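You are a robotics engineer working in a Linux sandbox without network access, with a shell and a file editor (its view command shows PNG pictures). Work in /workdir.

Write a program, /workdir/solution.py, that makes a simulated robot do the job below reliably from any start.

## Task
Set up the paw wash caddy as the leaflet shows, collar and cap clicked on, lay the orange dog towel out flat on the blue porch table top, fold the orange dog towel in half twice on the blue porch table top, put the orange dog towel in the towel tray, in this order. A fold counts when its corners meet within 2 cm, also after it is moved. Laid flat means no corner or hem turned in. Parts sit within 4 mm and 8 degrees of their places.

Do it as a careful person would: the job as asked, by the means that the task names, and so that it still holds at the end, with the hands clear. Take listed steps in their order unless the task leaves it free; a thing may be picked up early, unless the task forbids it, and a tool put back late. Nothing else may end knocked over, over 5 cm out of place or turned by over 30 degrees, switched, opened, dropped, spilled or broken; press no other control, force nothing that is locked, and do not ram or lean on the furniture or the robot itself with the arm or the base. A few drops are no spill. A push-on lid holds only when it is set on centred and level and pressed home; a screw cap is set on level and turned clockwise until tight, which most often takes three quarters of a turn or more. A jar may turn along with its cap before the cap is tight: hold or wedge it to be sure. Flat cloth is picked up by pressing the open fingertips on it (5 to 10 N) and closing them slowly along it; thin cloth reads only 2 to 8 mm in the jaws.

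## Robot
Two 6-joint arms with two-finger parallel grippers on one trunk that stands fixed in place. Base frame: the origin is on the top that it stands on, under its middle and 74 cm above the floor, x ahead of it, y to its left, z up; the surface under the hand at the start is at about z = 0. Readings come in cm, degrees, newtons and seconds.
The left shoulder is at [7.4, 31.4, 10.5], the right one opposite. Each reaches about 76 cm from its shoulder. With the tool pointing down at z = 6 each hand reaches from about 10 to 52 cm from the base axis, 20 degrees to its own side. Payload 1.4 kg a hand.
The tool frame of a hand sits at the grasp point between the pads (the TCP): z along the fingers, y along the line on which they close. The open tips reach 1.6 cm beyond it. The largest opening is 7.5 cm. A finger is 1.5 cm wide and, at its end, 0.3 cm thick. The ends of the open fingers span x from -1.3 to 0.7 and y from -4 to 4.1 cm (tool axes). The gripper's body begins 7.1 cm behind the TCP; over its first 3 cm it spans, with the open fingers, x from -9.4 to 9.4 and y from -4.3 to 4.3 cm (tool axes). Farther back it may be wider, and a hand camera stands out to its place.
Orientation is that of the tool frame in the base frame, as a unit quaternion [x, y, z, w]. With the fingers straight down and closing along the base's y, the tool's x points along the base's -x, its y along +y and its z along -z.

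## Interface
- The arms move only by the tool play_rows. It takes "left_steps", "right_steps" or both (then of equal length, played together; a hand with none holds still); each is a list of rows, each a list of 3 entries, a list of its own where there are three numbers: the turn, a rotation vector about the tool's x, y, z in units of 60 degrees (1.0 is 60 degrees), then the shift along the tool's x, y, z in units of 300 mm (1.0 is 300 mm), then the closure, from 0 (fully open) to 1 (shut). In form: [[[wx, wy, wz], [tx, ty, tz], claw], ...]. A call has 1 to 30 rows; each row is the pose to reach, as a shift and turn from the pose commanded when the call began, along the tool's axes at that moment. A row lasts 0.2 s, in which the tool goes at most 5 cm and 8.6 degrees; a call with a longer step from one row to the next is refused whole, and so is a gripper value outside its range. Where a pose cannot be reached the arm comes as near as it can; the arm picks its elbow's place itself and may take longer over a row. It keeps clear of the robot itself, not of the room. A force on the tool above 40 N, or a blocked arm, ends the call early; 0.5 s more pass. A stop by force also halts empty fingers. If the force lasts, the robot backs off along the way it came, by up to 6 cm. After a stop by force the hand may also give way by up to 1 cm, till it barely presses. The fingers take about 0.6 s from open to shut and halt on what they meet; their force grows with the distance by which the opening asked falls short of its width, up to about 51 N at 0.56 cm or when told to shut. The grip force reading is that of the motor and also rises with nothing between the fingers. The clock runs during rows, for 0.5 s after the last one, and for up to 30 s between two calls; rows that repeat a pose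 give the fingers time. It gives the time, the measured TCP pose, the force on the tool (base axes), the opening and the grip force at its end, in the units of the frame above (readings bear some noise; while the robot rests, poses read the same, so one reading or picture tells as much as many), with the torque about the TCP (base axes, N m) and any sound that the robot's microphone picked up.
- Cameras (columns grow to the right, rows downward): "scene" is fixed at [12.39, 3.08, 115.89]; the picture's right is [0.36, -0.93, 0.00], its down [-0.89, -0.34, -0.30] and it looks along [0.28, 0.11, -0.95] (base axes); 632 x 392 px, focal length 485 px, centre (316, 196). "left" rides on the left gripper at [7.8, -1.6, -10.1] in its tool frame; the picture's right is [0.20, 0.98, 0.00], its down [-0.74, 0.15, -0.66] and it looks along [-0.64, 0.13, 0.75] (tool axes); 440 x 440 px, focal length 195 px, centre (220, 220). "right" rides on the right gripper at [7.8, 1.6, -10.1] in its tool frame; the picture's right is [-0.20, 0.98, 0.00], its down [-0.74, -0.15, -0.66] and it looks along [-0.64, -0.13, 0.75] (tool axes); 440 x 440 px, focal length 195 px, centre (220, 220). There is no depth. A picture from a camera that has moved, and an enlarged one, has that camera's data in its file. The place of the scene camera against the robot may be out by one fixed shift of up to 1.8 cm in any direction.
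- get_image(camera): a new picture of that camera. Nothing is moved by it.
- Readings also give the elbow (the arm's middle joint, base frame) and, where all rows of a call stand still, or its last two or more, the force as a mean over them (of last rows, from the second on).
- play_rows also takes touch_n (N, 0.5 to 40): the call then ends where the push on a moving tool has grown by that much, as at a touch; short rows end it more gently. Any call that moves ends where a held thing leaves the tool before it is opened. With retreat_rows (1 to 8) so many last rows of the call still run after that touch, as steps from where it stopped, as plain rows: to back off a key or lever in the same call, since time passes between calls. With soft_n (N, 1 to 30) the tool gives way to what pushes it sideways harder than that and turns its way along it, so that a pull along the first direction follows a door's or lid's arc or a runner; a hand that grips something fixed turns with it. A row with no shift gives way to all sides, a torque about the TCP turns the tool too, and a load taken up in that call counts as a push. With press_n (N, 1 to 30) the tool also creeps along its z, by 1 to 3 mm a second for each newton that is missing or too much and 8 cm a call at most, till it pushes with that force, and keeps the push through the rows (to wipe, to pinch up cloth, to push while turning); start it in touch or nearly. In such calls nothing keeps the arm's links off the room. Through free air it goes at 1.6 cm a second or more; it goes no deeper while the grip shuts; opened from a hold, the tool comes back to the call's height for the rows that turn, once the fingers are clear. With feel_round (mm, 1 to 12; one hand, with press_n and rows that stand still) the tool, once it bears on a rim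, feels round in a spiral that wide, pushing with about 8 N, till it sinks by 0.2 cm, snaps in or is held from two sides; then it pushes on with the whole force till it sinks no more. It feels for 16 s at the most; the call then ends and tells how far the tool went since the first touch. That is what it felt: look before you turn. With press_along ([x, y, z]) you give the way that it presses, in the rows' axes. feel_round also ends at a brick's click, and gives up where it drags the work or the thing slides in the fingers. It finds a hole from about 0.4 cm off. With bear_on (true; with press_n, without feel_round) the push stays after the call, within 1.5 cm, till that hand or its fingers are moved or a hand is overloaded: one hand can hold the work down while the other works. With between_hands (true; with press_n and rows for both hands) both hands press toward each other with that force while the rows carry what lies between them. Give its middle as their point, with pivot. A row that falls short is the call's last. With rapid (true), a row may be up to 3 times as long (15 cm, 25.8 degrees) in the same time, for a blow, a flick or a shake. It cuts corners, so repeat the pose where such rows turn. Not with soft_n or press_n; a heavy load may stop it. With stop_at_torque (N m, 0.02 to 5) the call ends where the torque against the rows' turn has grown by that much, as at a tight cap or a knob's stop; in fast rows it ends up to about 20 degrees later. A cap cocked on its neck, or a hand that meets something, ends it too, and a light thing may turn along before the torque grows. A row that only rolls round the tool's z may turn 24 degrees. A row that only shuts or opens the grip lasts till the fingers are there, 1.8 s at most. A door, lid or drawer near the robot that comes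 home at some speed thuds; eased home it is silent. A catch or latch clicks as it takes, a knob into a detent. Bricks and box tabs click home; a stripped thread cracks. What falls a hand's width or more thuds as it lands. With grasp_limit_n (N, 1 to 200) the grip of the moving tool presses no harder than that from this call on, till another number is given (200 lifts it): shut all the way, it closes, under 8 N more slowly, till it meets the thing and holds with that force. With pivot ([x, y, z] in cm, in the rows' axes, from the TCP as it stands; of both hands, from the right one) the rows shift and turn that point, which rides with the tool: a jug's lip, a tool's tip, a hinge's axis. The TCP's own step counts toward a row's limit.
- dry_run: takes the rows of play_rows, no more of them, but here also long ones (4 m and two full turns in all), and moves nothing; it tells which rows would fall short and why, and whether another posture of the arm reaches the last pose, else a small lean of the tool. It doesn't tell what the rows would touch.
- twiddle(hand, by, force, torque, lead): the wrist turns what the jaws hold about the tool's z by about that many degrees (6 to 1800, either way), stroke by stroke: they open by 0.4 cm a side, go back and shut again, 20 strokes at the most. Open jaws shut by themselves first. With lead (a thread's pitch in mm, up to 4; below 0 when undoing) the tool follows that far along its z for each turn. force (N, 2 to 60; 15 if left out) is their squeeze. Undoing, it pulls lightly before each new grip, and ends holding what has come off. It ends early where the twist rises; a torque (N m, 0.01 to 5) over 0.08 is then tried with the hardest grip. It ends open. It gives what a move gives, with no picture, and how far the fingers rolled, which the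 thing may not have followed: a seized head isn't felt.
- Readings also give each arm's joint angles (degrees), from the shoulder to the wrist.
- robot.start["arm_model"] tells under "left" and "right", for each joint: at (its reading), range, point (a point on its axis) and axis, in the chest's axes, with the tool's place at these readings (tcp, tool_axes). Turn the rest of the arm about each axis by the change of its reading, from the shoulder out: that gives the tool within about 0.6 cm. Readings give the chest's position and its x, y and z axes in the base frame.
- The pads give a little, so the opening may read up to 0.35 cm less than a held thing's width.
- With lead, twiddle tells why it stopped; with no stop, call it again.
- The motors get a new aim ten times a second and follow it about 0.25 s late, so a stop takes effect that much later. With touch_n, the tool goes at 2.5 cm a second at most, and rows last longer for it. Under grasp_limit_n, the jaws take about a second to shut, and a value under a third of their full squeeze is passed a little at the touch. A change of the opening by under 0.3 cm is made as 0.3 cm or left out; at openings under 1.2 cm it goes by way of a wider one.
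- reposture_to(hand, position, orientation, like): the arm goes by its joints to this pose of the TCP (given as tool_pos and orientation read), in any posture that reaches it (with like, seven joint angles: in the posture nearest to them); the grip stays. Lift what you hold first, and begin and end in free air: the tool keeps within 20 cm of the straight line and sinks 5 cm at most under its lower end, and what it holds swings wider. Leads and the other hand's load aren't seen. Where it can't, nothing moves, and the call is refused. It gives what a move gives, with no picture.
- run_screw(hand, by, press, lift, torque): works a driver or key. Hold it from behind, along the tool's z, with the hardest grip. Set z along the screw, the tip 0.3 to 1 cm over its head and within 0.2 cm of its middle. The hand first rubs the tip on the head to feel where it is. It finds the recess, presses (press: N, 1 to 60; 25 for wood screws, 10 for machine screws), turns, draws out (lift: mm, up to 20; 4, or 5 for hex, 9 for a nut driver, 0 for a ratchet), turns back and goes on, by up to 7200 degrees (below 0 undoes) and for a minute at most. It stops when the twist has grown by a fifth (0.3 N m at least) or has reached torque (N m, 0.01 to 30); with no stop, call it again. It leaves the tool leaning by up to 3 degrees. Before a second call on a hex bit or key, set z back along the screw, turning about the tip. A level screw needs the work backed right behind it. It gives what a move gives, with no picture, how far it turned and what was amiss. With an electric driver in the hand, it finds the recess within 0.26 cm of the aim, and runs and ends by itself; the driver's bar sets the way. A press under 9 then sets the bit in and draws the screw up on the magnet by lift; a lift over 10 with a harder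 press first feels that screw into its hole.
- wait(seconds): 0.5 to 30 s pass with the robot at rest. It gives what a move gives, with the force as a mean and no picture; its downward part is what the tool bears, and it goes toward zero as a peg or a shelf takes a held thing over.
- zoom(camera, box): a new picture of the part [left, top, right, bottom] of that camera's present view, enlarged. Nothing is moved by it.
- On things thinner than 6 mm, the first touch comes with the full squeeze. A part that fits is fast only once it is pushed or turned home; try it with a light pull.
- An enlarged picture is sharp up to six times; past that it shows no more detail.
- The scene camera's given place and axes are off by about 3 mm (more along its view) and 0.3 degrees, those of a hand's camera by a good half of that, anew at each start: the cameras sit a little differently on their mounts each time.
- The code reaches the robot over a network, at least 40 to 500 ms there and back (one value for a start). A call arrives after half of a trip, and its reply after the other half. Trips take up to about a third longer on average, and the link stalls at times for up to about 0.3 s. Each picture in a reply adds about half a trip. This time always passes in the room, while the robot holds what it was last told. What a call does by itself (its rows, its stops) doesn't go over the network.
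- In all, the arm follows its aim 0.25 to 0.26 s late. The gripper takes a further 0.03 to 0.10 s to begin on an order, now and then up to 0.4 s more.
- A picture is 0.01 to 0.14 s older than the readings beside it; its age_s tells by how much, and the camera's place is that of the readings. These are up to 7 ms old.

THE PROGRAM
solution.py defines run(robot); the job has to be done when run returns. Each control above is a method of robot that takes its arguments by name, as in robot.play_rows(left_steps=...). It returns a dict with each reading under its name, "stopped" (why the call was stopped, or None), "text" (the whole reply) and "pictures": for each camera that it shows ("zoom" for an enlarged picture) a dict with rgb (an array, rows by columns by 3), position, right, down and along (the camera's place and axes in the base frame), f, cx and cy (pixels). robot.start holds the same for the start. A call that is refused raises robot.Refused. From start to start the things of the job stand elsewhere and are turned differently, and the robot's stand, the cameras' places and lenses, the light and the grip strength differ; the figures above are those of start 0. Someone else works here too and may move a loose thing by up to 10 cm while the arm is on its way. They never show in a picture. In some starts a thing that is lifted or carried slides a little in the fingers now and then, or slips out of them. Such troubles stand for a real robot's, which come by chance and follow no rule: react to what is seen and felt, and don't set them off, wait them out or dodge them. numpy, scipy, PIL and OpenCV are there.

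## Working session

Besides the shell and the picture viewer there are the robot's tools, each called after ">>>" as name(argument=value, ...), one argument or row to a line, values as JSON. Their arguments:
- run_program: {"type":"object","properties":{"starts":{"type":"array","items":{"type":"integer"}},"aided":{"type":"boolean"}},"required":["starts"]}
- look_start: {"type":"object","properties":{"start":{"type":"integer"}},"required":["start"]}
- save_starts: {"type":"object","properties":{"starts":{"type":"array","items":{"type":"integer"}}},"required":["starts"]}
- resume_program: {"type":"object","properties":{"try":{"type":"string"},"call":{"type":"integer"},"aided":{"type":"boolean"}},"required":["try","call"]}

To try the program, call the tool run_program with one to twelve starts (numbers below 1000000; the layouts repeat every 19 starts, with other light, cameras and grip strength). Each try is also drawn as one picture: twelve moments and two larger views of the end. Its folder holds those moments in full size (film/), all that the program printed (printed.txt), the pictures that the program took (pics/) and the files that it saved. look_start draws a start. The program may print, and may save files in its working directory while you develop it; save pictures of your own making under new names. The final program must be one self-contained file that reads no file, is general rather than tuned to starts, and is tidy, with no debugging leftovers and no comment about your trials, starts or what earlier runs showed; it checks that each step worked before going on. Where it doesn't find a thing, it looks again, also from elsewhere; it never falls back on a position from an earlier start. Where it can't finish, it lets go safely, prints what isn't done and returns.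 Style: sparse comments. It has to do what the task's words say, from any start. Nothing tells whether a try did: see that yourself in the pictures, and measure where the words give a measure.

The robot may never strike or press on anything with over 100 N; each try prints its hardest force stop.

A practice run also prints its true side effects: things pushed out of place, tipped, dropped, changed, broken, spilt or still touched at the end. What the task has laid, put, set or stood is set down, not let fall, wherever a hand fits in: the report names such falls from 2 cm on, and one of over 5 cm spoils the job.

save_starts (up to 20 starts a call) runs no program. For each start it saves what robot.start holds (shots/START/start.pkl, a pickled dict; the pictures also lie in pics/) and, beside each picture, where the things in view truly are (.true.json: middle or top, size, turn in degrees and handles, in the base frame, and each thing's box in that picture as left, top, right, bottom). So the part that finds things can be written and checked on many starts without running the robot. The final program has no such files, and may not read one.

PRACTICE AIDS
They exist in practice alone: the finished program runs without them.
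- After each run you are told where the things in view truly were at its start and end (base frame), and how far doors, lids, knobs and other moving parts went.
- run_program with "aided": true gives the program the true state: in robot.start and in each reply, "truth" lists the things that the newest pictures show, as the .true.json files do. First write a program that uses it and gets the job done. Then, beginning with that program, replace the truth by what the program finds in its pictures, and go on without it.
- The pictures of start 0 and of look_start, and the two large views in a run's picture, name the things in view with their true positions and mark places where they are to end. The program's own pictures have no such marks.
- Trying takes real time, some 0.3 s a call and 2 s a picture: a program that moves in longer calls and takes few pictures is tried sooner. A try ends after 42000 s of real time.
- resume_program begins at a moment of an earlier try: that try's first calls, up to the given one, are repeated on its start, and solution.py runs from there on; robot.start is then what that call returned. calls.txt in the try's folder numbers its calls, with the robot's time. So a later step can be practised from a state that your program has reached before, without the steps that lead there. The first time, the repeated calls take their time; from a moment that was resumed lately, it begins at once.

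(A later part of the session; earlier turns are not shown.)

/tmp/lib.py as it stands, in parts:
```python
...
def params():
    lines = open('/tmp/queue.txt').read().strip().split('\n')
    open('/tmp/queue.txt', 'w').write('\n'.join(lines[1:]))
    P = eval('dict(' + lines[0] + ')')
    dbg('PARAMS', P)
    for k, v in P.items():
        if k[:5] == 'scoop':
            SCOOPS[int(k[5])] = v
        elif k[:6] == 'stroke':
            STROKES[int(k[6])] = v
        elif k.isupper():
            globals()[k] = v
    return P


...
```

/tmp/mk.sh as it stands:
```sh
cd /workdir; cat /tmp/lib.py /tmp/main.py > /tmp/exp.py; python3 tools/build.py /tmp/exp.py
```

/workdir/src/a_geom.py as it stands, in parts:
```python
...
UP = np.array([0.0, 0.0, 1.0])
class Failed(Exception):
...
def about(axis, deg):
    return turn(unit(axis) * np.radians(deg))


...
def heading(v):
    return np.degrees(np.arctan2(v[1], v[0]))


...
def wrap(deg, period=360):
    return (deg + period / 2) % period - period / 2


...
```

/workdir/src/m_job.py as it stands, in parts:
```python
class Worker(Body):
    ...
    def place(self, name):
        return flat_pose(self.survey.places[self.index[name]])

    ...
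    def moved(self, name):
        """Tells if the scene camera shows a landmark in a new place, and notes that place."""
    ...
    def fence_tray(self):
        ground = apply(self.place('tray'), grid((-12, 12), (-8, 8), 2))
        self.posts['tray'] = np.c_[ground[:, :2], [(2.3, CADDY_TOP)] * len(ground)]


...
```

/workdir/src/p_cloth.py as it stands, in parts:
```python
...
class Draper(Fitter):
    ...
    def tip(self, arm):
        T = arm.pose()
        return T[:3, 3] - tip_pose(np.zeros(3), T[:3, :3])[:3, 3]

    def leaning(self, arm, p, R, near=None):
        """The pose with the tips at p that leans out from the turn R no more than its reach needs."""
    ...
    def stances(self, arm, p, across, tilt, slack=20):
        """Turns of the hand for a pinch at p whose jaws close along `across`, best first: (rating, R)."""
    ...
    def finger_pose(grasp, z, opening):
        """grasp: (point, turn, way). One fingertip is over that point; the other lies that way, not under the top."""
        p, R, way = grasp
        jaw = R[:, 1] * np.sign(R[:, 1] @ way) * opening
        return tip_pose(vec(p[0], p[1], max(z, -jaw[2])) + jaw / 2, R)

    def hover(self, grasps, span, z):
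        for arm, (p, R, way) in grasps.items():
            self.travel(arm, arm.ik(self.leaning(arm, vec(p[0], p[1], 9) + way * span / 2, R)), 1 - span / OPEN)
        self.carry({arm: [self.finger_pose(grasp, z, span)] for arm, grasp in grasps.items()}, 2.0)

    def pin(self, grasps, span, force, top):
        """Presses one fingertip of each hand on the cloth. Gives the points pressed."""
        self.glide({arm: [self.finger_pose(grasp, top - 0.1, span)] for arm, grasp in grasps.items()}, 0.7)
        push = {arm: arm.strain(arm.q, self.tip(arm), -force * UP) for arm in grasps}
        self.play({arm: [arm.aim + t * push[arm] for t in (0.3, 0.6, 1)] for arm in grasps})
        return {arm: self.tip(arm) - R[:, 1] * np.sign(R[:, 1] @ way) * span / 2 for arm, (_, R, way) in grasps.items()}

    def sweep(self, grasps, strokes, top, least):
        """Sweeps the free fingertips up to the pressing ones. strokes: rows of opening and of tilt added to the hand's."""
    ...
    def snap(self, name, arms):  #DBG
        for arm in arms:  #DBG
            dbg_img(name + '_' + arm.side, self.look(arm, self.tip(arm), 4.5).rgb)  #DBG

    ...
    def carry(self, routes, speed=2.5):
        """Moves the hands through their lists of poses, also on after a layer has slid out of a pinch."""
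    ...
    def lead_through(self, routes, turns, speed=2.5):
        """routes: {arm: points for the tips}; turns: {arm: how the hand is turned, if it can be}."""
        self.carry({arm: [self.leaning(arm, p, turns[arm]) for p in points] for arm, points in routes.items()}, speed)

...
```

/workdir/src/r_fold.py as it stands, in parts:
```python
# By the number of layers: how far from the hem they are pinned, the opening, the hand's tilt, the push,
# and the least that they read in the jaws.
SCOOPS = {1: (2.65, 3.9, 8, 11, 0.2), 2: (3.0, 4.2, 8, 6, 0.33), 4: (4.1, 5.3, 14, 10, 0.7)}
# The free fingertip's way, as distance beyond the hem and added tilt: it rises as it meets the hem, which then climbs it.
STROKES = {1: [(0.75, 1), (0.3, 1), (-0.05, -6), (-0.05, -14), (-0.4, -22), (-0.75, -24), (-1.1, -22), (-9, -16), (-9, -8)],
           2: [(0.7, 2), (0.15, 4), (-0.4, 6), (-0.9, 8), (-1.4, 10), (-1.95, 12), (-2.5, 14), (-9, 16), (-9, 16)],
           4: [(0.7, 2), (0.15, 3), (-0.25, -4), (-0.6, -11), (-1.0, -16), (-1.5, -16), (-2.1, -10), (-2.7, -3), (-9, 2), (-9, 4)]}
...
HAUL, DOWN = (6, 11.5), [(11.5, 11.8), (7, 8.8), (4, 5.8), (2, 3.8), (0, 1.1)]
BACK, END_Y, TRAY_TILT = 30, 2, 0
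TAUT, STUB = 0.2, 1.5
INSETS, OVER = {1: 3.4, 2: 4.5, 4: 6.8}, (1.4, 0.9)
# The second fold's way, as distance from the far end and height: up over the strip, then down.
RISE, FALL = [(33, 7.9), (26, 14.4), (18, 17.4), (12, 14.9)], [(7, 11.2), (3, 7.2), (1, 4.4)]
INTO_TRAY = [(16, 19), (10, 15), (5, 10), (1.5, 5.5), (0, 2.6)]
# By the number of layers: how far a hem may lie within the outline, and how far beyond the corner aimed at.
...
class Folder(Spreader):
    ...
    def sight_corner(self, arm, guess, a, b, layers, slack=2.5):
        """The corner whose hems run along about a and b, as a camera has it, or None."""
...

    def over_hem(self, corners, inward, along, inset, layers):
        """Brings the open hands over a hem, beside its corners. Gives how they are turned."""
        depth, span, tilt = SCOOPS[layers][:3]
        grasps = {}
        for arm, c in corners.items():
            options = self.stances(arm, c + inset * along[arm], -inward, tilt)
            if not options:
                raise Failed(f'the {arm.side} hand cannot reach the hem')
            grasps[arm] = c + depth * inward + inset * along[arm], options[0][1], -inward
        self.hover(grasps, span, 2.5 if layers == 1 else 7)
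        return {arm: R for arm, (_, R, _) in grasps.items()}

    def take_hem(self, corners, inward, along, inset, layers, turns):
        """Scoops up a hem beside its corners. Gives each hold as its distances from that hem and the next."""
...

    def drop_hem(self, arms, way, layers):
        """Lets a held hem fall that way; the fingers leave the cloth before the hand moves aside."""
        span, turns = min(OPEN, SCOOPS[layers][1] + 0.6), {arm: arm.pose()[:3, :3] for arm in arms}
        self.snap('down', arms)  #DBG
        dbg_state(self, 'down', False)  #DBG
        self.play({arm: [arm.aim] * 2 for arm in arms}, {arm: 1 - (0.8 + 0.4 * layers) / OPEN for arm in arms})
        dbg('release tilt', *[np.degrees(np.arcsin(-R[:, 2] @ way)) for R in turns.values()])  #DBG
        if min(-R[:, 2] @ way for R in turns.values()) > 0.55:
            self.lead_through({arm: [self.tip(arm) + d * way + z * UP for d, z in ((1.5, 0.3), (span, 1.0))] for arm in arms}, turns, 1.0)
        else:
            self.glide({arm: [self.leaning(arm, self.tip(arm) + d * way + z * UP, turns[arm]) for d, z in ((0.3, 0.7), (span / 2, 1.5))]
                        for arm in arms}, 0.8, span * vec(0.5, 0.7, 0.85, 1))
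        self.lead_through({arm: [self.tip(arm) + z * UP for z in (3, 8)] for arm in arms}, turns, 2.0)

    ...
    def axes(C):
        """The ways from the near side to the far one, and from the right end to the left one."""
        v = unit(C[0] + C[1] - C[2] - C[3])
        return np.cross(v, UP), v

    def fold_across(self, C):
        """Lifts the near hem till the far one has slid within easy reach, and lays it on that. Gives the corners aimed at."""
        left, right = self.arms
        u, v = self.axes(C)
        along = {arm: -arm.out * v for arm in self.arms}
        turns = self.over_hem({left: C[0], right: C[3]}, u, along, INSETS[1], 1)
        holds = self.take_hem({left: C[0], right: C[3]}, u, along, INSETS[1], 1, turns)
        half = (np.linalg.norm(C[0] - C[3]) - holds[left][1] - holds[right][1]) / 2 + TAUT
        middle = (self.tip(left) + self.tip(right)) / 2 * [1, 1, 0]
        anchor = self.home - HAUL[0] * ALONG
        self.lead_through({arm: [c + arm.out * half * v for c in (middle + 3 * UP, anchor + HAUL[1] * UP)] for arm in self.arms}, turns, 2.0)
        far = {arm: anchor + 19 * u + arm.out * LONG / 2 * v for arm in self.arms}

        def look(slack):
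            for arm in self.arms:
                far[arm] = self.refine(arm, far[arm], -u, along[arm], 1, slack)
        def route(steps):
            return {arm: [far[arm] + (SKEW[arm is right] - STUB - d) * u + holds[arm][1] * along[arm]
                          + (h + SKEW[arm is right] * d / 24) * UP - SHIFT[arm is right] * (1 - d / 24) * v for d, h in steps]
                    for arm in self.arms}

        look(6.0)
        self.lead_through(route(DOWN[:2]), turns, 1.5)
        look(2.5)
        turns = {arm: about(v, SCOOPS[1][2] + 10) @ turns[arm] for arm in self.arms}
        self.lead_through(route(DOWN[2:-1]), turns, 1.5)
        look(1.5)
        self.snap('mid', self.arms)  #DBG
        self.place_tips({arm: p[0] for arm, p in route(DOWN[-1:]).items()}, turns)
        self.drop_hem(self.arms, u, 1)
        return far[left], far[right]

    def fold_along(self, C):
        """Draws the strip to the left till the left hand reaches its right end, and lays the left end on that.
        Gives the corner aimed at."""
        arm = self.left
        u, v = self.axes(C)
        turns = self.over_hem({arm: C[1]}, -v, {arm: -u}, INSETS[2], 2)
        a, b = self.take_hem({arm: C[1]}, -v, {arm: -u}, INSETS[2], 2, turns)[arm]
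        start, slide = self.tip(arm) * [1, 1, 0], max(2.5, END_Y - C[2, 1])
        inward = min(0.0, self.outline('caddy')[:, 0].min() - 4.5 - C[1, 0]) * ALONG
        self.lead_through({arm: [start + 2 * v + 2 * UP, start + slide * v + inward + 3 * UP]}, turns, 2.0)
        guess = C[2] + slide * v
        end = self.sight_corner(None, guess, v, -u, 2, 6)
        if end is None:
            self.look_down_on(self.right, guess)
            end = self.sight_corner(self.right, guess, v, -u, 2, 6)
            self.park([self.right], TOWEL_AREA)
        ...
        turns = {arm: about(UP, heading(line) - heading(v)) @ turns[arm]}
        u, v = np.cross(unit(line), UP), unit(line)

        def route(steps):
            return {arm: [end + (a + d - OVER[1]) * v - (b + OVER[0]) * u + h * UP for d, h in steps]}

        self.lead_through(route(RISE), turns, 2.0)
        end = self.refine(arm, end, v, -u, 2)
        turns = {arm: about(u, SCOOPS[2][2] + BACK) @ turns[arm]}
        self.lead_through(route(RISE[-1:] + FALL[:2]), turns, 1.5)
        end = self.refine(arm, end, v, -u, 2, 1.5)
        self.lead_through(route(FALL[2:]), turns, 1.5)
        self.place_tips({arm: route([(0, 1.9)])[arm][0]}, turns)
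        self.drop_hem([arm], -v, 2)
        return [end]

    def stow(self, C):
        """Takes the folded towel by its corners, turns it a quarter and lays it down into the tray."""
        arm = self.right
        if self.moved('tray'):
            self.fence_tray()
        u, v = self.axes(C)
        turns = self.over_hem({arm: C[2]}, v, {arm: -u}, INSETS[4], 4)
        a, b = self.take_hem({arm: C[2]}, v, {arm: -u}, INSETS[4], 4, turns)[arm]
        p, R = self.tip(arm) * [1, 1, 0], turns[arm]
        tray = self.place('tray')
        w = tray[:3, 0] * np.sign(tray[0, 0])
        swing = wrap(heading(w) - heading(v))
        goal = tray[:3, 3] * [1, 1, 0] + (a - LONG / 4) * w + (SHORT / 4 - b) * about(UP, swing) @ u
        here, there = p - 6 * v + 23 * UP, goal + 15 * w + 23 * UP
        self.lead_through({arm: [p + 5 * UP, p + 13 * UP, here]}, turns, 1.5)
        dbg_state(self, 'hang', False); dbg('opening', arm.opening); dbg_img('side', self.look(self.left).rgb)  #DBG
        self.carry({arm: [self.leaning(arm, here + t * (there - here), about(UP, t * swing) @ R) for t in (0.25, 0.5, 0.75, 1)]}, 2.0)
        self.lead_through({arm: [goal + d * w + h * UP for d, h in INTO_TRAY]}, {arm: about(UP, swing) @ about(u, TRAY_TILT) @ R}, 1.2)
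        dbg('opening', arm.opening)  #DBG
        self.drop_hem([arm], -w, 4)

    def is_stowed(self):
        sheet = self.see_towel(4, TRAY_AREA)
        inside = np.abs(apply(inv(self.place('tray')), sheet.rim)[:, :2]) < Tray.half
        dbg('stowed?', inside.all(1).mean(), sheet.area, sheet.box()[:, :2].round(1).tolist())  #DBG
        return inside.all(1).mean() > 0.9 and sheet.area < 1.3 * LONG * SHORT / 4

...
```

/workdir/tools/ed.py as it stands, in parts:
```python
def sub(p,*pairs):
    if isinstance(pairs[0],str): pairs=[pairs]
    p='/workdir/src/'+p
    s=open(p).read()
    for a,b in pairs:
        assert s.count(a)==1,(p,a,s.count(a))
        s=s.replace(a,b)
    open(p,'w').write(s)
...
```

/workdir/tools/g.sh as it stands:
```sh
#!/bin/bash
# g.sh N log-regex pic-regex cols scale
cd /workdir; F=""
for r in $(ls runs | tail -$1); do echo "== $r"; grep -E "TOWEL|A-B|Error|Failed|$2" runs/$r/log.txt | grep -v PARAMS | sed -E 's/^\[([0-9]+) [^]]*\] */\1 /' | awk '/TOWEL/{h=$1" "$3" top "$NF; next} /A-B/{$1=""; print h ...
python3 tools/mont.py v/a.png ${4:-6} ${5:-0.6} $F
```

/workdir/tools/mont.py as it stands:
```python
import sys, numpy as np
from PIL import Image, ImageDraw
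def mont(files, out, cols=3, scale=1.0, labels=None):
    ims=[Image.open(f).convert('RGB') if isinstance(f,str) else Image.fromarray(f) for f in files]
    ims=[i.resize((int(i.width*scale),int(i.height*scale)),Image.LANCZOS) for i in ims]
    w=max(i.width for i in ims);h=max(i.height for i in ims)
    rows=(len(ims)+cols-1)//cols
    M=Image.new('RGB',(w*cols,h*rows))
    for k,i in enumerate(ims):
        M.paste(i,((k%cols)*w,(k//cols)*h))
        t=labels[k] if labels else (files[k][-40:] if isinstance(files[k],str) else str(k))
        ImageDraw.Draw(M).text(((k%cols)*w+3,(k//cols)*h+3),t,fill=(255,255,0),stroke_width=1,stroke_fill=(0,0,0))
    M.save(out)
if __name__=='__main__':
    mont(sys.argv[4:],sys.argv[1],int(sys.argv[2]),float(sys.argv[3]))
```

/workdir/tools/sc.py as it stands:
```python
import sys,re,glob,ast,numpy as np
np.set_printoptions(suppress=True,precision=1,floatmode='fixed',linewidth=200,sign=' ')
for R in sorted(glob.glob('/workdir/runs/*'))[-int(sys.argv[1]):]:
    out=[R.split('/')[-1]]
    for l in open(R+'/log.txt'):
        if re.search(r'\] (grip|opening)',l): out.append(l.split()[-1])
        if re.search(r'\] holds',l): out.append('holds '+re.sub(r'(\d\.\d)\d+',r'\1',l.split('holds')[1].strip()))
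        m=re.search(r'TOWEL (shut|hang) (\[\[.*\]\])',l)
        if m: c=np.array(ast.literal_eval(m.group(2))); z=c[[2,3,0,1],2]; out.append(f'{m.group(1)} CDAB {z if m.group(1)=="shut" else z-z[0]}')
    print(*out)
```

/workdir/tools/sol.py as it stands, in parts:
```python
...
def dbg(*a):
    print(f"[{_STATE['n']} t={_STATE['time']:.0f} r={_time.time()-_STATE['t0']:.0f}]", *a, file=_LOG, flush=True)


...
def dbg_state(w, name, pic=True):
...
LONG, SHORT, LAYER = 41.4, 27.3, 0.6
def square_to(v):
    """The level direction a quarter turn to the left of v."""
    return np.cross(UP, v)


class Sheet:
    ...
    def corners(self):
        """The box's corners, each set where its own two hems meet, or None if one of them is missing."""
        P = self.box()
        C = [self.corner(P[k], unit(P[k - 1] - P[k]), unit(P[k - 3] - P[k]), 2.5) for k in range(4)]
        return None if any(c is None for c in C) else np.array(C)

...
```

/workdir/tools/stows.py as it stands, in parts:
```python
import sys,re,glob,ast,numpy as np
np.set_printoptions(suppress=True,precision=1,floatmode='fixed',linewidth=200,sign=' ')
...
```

View /workdir/v/a.png

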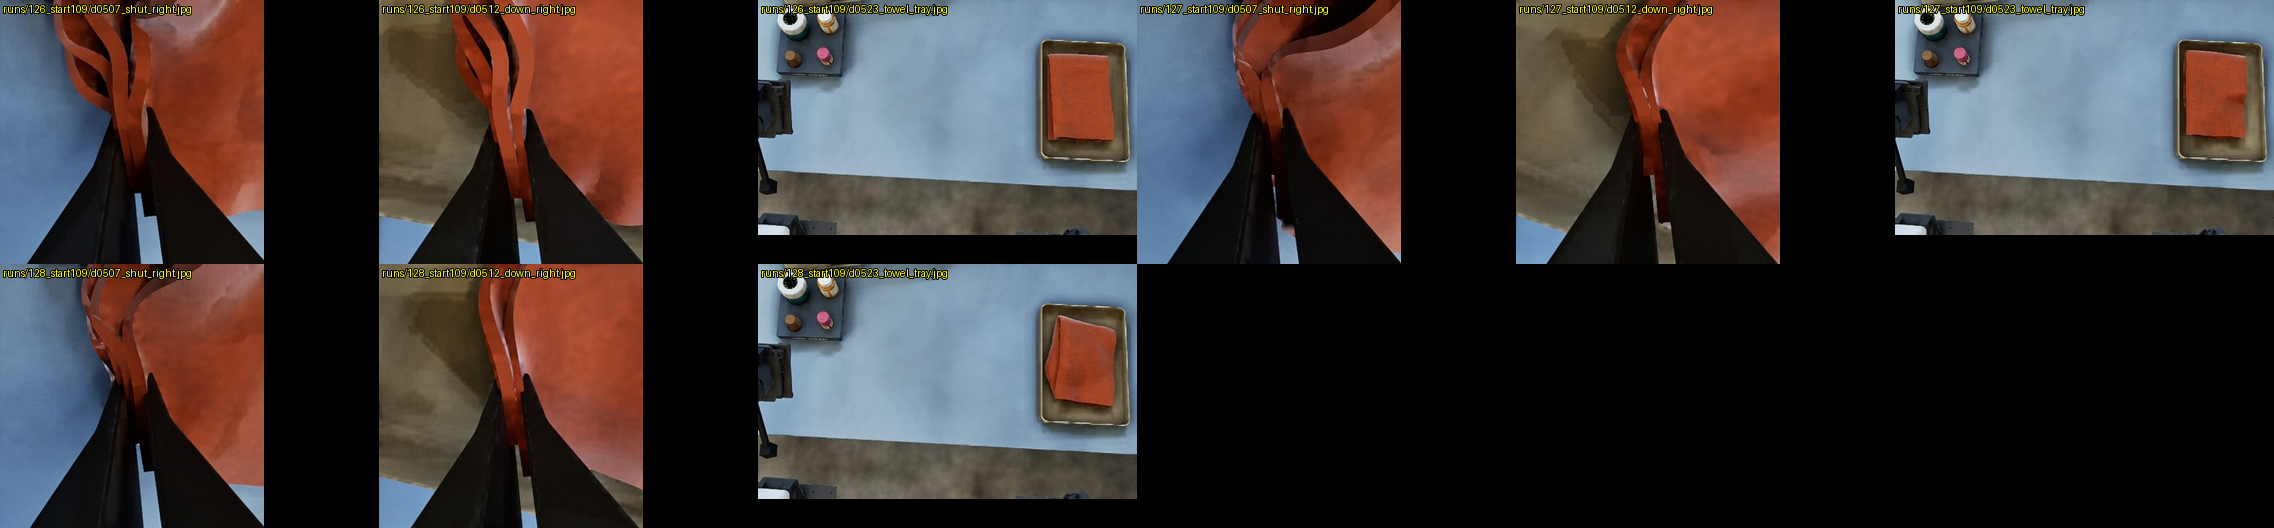

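```bash
cd /workdir; cat tools/ed.py; python3 - <<'EOF'
import sys; sys.path.insert(0,'tools')
from ed import *
s=open('src/r_fold.py').read()
a=s.index("    def over_hem(");b=s.index("    def drop_hem(")
s=s[:a]+'''    def take_hem(self, corners, inward, along, layers):
        """Scoops up a hem beside its corners. Gives how the hands are turned, and each hold as its distances from the hems."""
        depth, inset, slant, span, tilt, force, least = SCOOPS[layers]
        ways = {arm: inward * np.cos(np.radians(slant)) + along[arm] * np.sin(np.radians(slant)) for arm in corners}
        turns = {}
        for arm, c in corners.items():
            options = self.stances(arm, c + inset * along[arm], -ways[arm], tilt, 0 if slant else 20)
            if not options:
                raise Failed(f'the {arm.side} hand cannot reach the hem')
            turns[arm] = options[0][1]

        def grasps():
            return {arm: (c + depth * ways[arm] + inset * along[arm], turns[arm], -ways[arm]) for arm, c in corners.items()}

        self.hover(grasps(), span, 2.5 if layers == 1 else 7)
        for arm, c in corners.items():
            for camera in (arm, None):
                corners[arm] = self.sight_corner(camera, c, inward, along[arm], layers)
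                if corners[arm] is not None:
                    break
            else:
                raise Failed('the corner of the towel is not where it was')
        self.carry({arm: [self.finger_pose(grasp, 1.5 + layers * LAYER, span)] for arm, grasp in grasps().items()}, 2.0)
        pressed = {arm: p - corners[arm] for arm, p in self.pin(grasps(), span, force, 0.3 * layers).items()}
        dbg('holds', *[np.array([inward, along[arm]]) @ p for arm, p in pressed.items()])  #DBG
        strokes = {arm: np.array([(span, 0)] + [(np.clip(p @ ways[arm] + d, 0, span), more) for d, more in STROKES[layers]])
                   for arm, p in pressed.items()}
        self.sweep(grasps(), strokes, 0.3 * layers, least)
        self.snap('shut', corners)  #DBG
        dbg_state(self, 'shut', False)  #DBG
        return turns, {arm: (p @ inward, p @ along[arm]) for arm, p in pressed.items()}

'''+s[b:]
a=s.index("    def stow(");b=s.index("    def is_stowed(")
s=s[:a]+'''    def stow(self, C):
        """Takes the folded towel by its four corners, turns it a quarter and lays it down into the tray."""
        arm = self.right
        if self.moved('tray'):
            self.fence_tray()
        u, v = self.axes(C)
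        turns, holds = self.take_hem({arm: C[2]}, v, {arm: -u}, 4)
        (a, b), p, R = holds[arm], self.tip(arm) * [1, 1, 0], turns[arm]
        tray = self.place('tray')
        swing = wrap(heading(tray[:3, 0] * np.sign(tray[0, 0])) - heading(v))
        S, trail, way = about(UP, swing), about(UP, TRAIL) @ v, about(UP, SCOOPS[4].slant) @ v
        goal = tray[:3, 3] * [1, 1, 0] + S @ ((a - LONG / 4) * v + (SHORT / 4 - b) * u)
        here, there = p + 8 * trail + 25 * UP, goal + INTO_TRAY[0][0] * S @ trail + 25 * UP
        self.lead_through({arm: [p + 5 * UP, p + 2 * trail + 13 * UP, here]}, turns, 1.5)
        dbg_state(self, 'hang', False); dbg('opening', arm.opening)  #DBG
        self.carry({arm: [self.leaning(arm, here + t * (there - here), about(UP, t * swing) @ R) for t in (0.25, 0.5, 0.75, 1)]}, 2.0)
        self.lead_through({arm: [goal + d * S @ trail + h * UP for d, h in INTO_TRAY]},
                          {arm: S @ about(square_to(way), TRAY_TILT) @ R}, 1.2)
        dbg('opening', arm.opening)  #DBG
        self.drop_hem([arm], -S @ way, 4)

'''+s[b:]
a=s.index("# By the number of layers: how far from");b=s.index("# The free fingertip's way")
s=s[:a]+'''# How far from the hem and from the side the cloth is pinned, the slant to the hem, the opening, the hand's tilt,
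# the push, and the least that the cloth reads in the jaws.
Scoop = collections.namedtuple('Scoop', 'depth inset slant span tilt force least')
SCOOPS = {1: Scoop(2.65, 3.4, 0, 3.9, 8, 11, 0.2), 2: Scoop(3.0, 4.5, 0, 4.2, 8, 6, 0.33), 4: Scoop(4.6, 0, 33, 5.8, 13, 10, 0.66)}
'''+s[b:]
open('src/r_fold.py','w').write(s)
sub('r_fold.py',"BACK, END_Y, TRAY_TILT = 30, 2, 0","BACK, END_Y, TRAY_TILT, TRAIL = 30, 2, 24, 28")
sub('r_fold.py',"INSETS, OVER = {1: 3.4, 2: 4.5, 4: 6.8}, (1.4, 0.9)","OVER = (1.3, 1.05)")
sub('r_fold.py',"INTO_TRAY = [(16, 19), (10, 15), (5, 10), (1.5, 5.5), (0, 2.6)]","INTO_TRAY = [(18, 22), (16, 19), (10.5, 15.5), (5, 10), (1.5, 5.5), (0, 2.6)]")
sub('r_fold.py',"SCOOPS[layers][1] + 0.6","SCOOPS[layers].span + 0.6")
sub('r_fold.py',"""        turns = self.over_hem({left: C[0], right: C[3]}, u, along, INSETS[1], 1)
        holds = self.take_hem({left: C[0], right: C[3]}, u, along, INSETS[1], 1, turns)
""","""        turns, holds = self.take_hem({left: C[0], right: C[3]}, u, along, 1)
""")
sub('r_fold.py',"SCOOPS[1][2] + 10","SCOOPS[1].tilt + 10")
sub('r_fold.py',"""        turns = self.over_hem({arm: C[1]}, -v, {arm: -u}, INSETS[2], 2)
        a, b = self.take_hem({arm: C[1]}, -v, {arm: -u}, INSETS[2], 2, turns)[arm]
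""","""        turns, holds = self.take_hem({arm: C[1]}, -v, {arm: -u}, 2)
        a, b = holds[arm]
""")
sub('r_fold.py',"SCOOPS[2][2] + BACK","SCOOPS[2].tilt + BACK")
s=open('/tmp/lib.py').read()
s=s.replace("SCOOPS[int(k[5])] = v","SCOOPS[int(k[5])] = SCOOPS[int(k[5])]._replace(**v)")
open('/tmp/lib.py','w').write(s)
EOF
head -14 src/a_geom.py
```

```text
def sub(p,*pairs):
    if isinstance(pairs[0],str): pairs=[pairs]
    p='/workdir/src/'+p
    s=open(p).read()
    for a,b in pairs:
        assert s.count(a)==1,(p,a,s.count(a))
        s=s.replace(a,b)
    open(p,'w').write(s)
def cut(p,start,end,new):
    p='/workdir/src/'+p
    s=open(p).read()
    assert s.count(start)==1,(start,s.count(start))
    a=s.index(start); b=s.index(end,a) if end else len(s)
    open(p,'w').write(s[:a]+new+s[b:])
"""Sets up the paw wash caddy, then spreads and folds the dog towel and puts it in its tray."""
import copy
import itertools

import cv2
import numpy as np
from scipy import ndimage
from scipy.optimize import least_squares
from scipy.spatial.transform import Rotation

UP = np.array([0.0, 0.0, 1.0])


class Failed(Exception):
```

```bash
cd /workdir && sed -i 's/^import copy$/import collections\nimport copy/' src/a_geom.py && sh /tmp/mk.sh && python3 -c "
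import runpy; runpy.run_path('solution.py')" && rm -f log.txt; printf 'x=1\nx=1\nx=1\nx=1\n' > /tmp/queue.txt
```

```text
2829 lines
```

>>> resume_program(
  try="106_start109",
  call=495,
  aided=true,
)

```text
start 109: the program ran to its end; ended at 833 s after 28 calls; force stops 0; side effects: none; picture: runs/129_start109/film.png
truly, at the start (base frame, cm): paw washer middle [35.6, 12.6, 4.1], turned 131.0 degrees; paw soap middle [24.9, 20.2, 5.0], turned 24.0 degrees; paw balm stick middle [31.7, 34.7, 3.8], turned 56.0 degrees; mud brush middle [27.9, 42.5, 3.5], turned 9.0 degrees; bristle liner middle [31.2, 25.2, 4.5], turned -180.0 degrees; splash collar middle [38.6, 48.0, 1.4], turned 14.0 degrees; balm cap middle [36.8, 21.0, 1.1], turned -3.0 degrees; orange dog towel middle [40.8, -1.5, 2.4], its own corners [[45.6, -3.1, 0.3], [50.4, 7.3, 0.3], [44.4, 0.3, 6.7], [34.9, -17.8, 2.0]], 24% lying open; blue porch table top top [57.5, 0.0, 0.0], turned -180.0 degrees; tray top [40.0, -35.0, 0.4], turned -90.0 degrees; towel tray middle [40.0, -35.0, 1.5], turned -90.0 degrees; paw wash caddy middle [50.0, 29.5, 1.5], turned -90.0 degrees
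truly, at the end (base frame, cm): paw washer middle [53.4, 32.8, 4.6], turned 156.0 degrees; paw soap middle [54.5, 25.2, 5.5], turned 16.0 degrees; paw balm stick middle [46.2, 25.1, 4.3], turned 41.0 degrees; mud brush middle [45.6, 32.6, 4.0], turned -27.0 degrees; bristle liner middle [53.4, 32.8, 5.4], turned 176.0 degrees; splash collar middle [53.4, 32.8, 8.9], turned 29.0 degrees; balm cap middle [46.2, 25.1, 7.5], turned 7.0 degrees; orange dog towel middle [41.3, -34.3, 1.6], its own corners [[31.5, -40.8, 1.8], [32.0, -41.1, 2.3], [31.9, -40.1, 0.7], [31.3, -40.2, 1.3]], 28% lying open; blue porch table top top [57.5, 0.0, 0.0], turned -180.0 degrees; tray top [40.0, -35.0, 0.4], turned -90.0 degrees; paw wash caddy middle [50.3, 29.5, 1.5], turned -89.0 degrees; towel tray middle [40.0, -35.0, 1.5], turned -90.0 degrees
```

>>> resume_program(
  try="095_start109",
  call=493,
  aided=true,
)

```text
start 109: the program ran to its end; ended at 831 s after 28 calls; force stops 0; side effects: none; picture: runs/130_start109/film.png
truly, at the start (base frame, cm): paw washer middle [35.6, 12.6, 4.1], turned 131.0 degrees; paw soap middle [24.9, 20.2, 5.0], turned 24.0 degrees; paw balm stick middle [31.7, 34.7, 3.8], turned 56.0 degrees; mud brush middle [27.9, 42.5, 3.5], turned 9.0 degrees; bristle liner middle [31.2, 25.2, 4.5], turned -180.0 degrees; splash collar middle [38.6, 48.0, 1.4], turned 14.0 degrees; balm cap middle [36.8, 21.0, 1.1], turned -3.0 degrees; orange dog towel middle [40.8, -1.5, 2.4], its own corners [[45.6, -3.1, 0.3], [50.4, 7.3, 0.3], [44.4, 0.3, 6.7], [34.9, -17.8, 2.0]], 24% lying open; blue porch table top top [57.5, 0.0, 0.0], turned -180.0 degrees; tray top [40.0, -35.0, 0.4], turned -90.0 degrees; towel tray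 middle [40.0, -35.0, 1.5], turned -90.0 degrees; paw wash caddy middle [50.0, 29.5, 1.5], turned -90.0 degrees
truly, at the end (base frame, cm): paw washer middle [53.4, 32.8, 4.6], turned 156.0 degrees; paw soap middle [54.5, 25.2, 5.5], turned 16.0 degrees; paw balm stick middle [46.2, 25.1, 4.3], turned 41.0 degrees; mud brush middle [45.6, 32.6, 4.0], turned -27.0 degrees; bristle liner middle [53.4, 32.8, 5.4], turned 176.0 degrees; splash collar middle [53.4, 32.8, 8.9], turned 29.0 degrees; balm cap middle [46.2, 25.1, 7.5], turned 7.0 degrees; orange dog towel middle [41.7, -35.2, 1.8], its own corners [[32.1, -40.8, 1.9], [32.2, -40.3, 2.6], [32.7, -40.8, 0.8], [31.5, -40.5, 1.4]], 26% lying open; blue porch table top top [57.5, 0.0, 0.0], turned -180.0 degrees; tray top [40.0, -35.0, 0.4], turned -90.0 degrees; paw wash caddy middle [50.3, 29.5, 1.5], turned -89.0 degrees; towel tray middle [40.0, -35.0, 1.5], turned -90.0 degrees
```

>>> resume_program(
  try="098_start109",
  call=495,
  aided=true,
)

```text
start 109: the program ran to its end; ended at 832 s after 28 calls; force stops 0; side effects: none; picture: runs/131_start109/film.png
truly, at the start (base frame, cm): paw washer middle [35.6, 12.6, 4.1], turned 131.0 degrees; paw soap middle [24.9, 20.2, 5.0], turned 24.0 degrees; paw balm stick middle [31.7, 34.7, 3.8], turned 56.0 degrees; mud brush middle [27.9, 42.5, 3.5], turned 9.0 degrees; bristle liner middle [31.2, 25.2, 4.5], turned -180.0 degrees; splash collar middle [38.6, 48.0, 1.4], turned 14.0 degrees; balm cap middle [36.8, 21.0, 1.1], turned -3.0 degrees; orange dog towel middle [40.8, -1.5, 2.4], its own corners [[45.6, -3.1, 0.3], [50.4, 7.3, 0.3], [44.4, 0.3, 6.7], [34.9, -17.8, 2.0]], 24% lying open; blue porch table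 top top [57.5, 0.0, 0.0], turned -180.0 degrees; tray top [40.0, -35.0, 0.4], turned -90.0 degrees; towel tray middle [40.0, -35.0, 1.5], turned -90.0 degrees; paw wash caddy middle [50.0, 29.5, 1.5], turned -90.0 degrees
truly, at the end (base frame, cm): paw washer middle [53.4, 32.8, 4.6], turned 156.0 degrees; paw soap middle [54.5, 25.2, 5.5], turned 16.0 degrees; paw balm stick middle [46.2, 25.1, 4.3], turned 41.0 degrees; mud brush middle [45.6, 32.6, 4.0], turned -27.0 degrees; bristle liner middle [53.4, 32.8, 5.4], turned 176.0 degrees; splash collar middle [53.4, 32.8, 8.9], turned 29.0 degrees; balm cap middle [46.2, 25.1, 7.5], turned 7.0 degrees; orange dog towel middle [41.2, -34.3, 1.8], its own corners [[31.4, -40.6, 1.8], [32.3, -40.6, 2.8], [32.0, -39.8, 0.7], [31.4, -39.4, 1.3]], 27% lying open; blue porch table top top [57.5, 0.0, 0.0], turned -180.0 degrees; tray top [40.0, -35.0, 0.4], turned -90.0 degrees; paw wash caddy middle [50.3, 29.5, 1.5], turned -89.0 degrees; towel tray middle [40.0, -35.0, 1.5], turned -90.0 degrees
```

>>> resume_program(
  try="100_start109",
  call=494,
  aided=true,
)

```text
start 109: the program ran to its end; ended at 826 s after 28 calls; force stops 0; side effects: none; picture: runs/132_start109/film.png
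truly, at the start (base frame, cm): paw washer middle [35.6, 12.6, 4.1], turned 131.0 degrees; paw soap middle [24.9, 20.2, 5.0], turned 24.0 degrees; paw balm stick middle [31.7, 34.7, 3.8], turned 56.0 degrees; mud brush middle [27.9, 42.5, 3.5], turned 9.0 degrees; bristle liner middle [31.2, 25.2, 4.5], turned -180.0 degrees; splash collar middle [38.6, 48.0, 1.4], turned 14.0 degrees; balm cap middle [36.8, 21.0, 1.1], turned -3.0 degrees; orange dog towel middle [40.8, -1.5, 2.4], its own corners [[45.6, -3.1, 0.3], [50.4, 7.3, 0.3], [44.4, 0.3, 6.7], [34.9, -17.8, 2.0]], 24% lying open; blue porch table top top [57.5, 0.0, 0.0], turned -180.0 degrees; tray top [40.0, -35.0, 0.4], turned -90.0 degrees; towel tray middle [40.0, -35.0, 1.5], turned -90.0 degrees; paw wash caddy middle [50.0, 29.5, 1.5], turned -90.0 degrees
truly, at the end (base frame, cm): paw washer middle [53.4, 32.8, 4.6], turned 156.0 degrees; paw soap middle [54.5, 25.2, 5.5], turned 16.0 degrees; paw balm stick middle [46.2, 25.1, 4.3], turned 41.0 degrees; mud brush middle [45.6, 32.6, 4.0], turned -27.0 degrees; bristle liner middle [53.4, 32.8, 5.4], turned 176.0 degrees; splash collar middle [53.4, 32.8, 8.9], turned 29.0 degrees; balm cap middle [46.2, 25.1, 7.5], turned 7.0 degrees; orange dog towel middle [41.4, -34.0, 1.9], its own corners [[31.3, -40.8, 1.2], [32.3, -40.8, 2.1], [32.1, -38.5, 0.7], [31.6, -39.1, 1.2]], 26% lying open; blue porch table top top [57.5, 0.0, 0.0], turned -180.0 degrees; tray top [40.0, -35.0, 0.4], turned -90.0 degrees; paw wash caddy middle [50.3, 29.5, 1.5], turned -89.0 degrees; towel tray middle [40.0, -35.0, 1.5], turned -90.0 degrees
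```

```bash
cd /workdir && python3 tools/stows.py -4 | grep -v PARAMS; python3 tools/sc.py 4; tools/g.sh 4 'xxx' 'down|towel_tray' 8 0.55
```

```text
129_start109 0.92 -> 1.14 du [ 0.1  0.5 -0.5 -0.2] dv [ 0.1 -0.3  0.2 -0.1] z [ 1.8  2.3  0.7  1.3] grip  0.82 0.82 0.8
130_start109 1.43 -> 1.24 du [-0.0  0.5 -0.4 -0.0] dv [-0.4 -0.4  0.7  0.1] z [ 1.9  2.6  0.8  1.4] grip  0.8 0.78 0.75
131_start109 1.81 -> 1.50 du [-0.2  0.6 -0.1 -0.4] dv [-0.3 -0.6  0.7  0.3] z [ 1.8  2.8  0.7  1.3] grip  0.78 0.78 0.75
132_start109 1.84 -> 2.44 du [ 0.0  0.8 -0.6 -0.2] dv [-0.6 -0.6  0.7  0.4] z [ 1.2  2.1  0.7  1.2] grip  0.75 0.72 0.7
129_start109 holds [3.5 2.6] 0.82 shut CDAB [ 1.7  3.0  4.1  5.1] hang CDAB [ 0.0  1.0  2.1  3.2] 0.82 0.8
130_start109 holds [3.4 2.6] 0.8 shut CDAB [ 1.7  1.9  3.8  4.3] hang CDAB [ 0.0 -0.2  1.9  2.1] 0.78 0.75
131_start109 holds [3.5 2.7] 0.78 shut CDAB [ 1.5  2.9  4.1  4.2] hang CDAB [ 0.0  1.1  2.6  2.8] 0.78 0.75
132_start109 holds [3.5 2.7] 0.75 shut CDAB [ 1.2  2.9  4.0  4.3] hang CDAB [ 0.0  1.5  3.0  3.4] 0.72 0.7
== 129_start109
498 quarter top 4.3 A-B [ 0.1 -0.9] D-C [-0.2 -0.3] B-C [0. 0.6] A-D [0.3 0. ] max 0.92
523 tray top 4.0 A-B [-0.5 0.3] D-C [-0.6 -0.1] B-C [ 0.1 -1. ] A-D [ 0.2 -0.6] max 1.14
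== 130_start109
496 quarter top 5.0 A-B [ 1. -0.1] D-C [-0.6 -0.6] B-C [-1.3 0.6] A-D [0.3 1.1] max 1.43
521 tray top 4.0 A-B [-0.1 -0.5] D-C [-1.2 0.3] B-C [-0.5 0.5] A-D [ 0.6 -0.3] max 1.24
== 131_start109
498 quarter top 4.1 A-B [ 0.8 -1.2] D-C [-0.1 -0.2] B-C [0.1 1.6] A-D [1. 0.6] max 1.81
523 tray top 3.7 A-B [-0.9 0. ] D-C [-0.6 0.4] B-C [ 0.3 -0.8] A-D [ 0. -1.2] max 1.5
== 132_start109
497 quarter top 4.3 A-B [ 0.8 -1. ] D-C [ 0.2 -0.2] B-C [0.9 1.5] A-D [1.5 0.7] max 1.84
522 tray top 4.4 A-B [-1. 0.] D-C [-0.5 -0.6] B-C [ 0.2 -2.3] A-D [-0.3 -1.7] max 2.44
```

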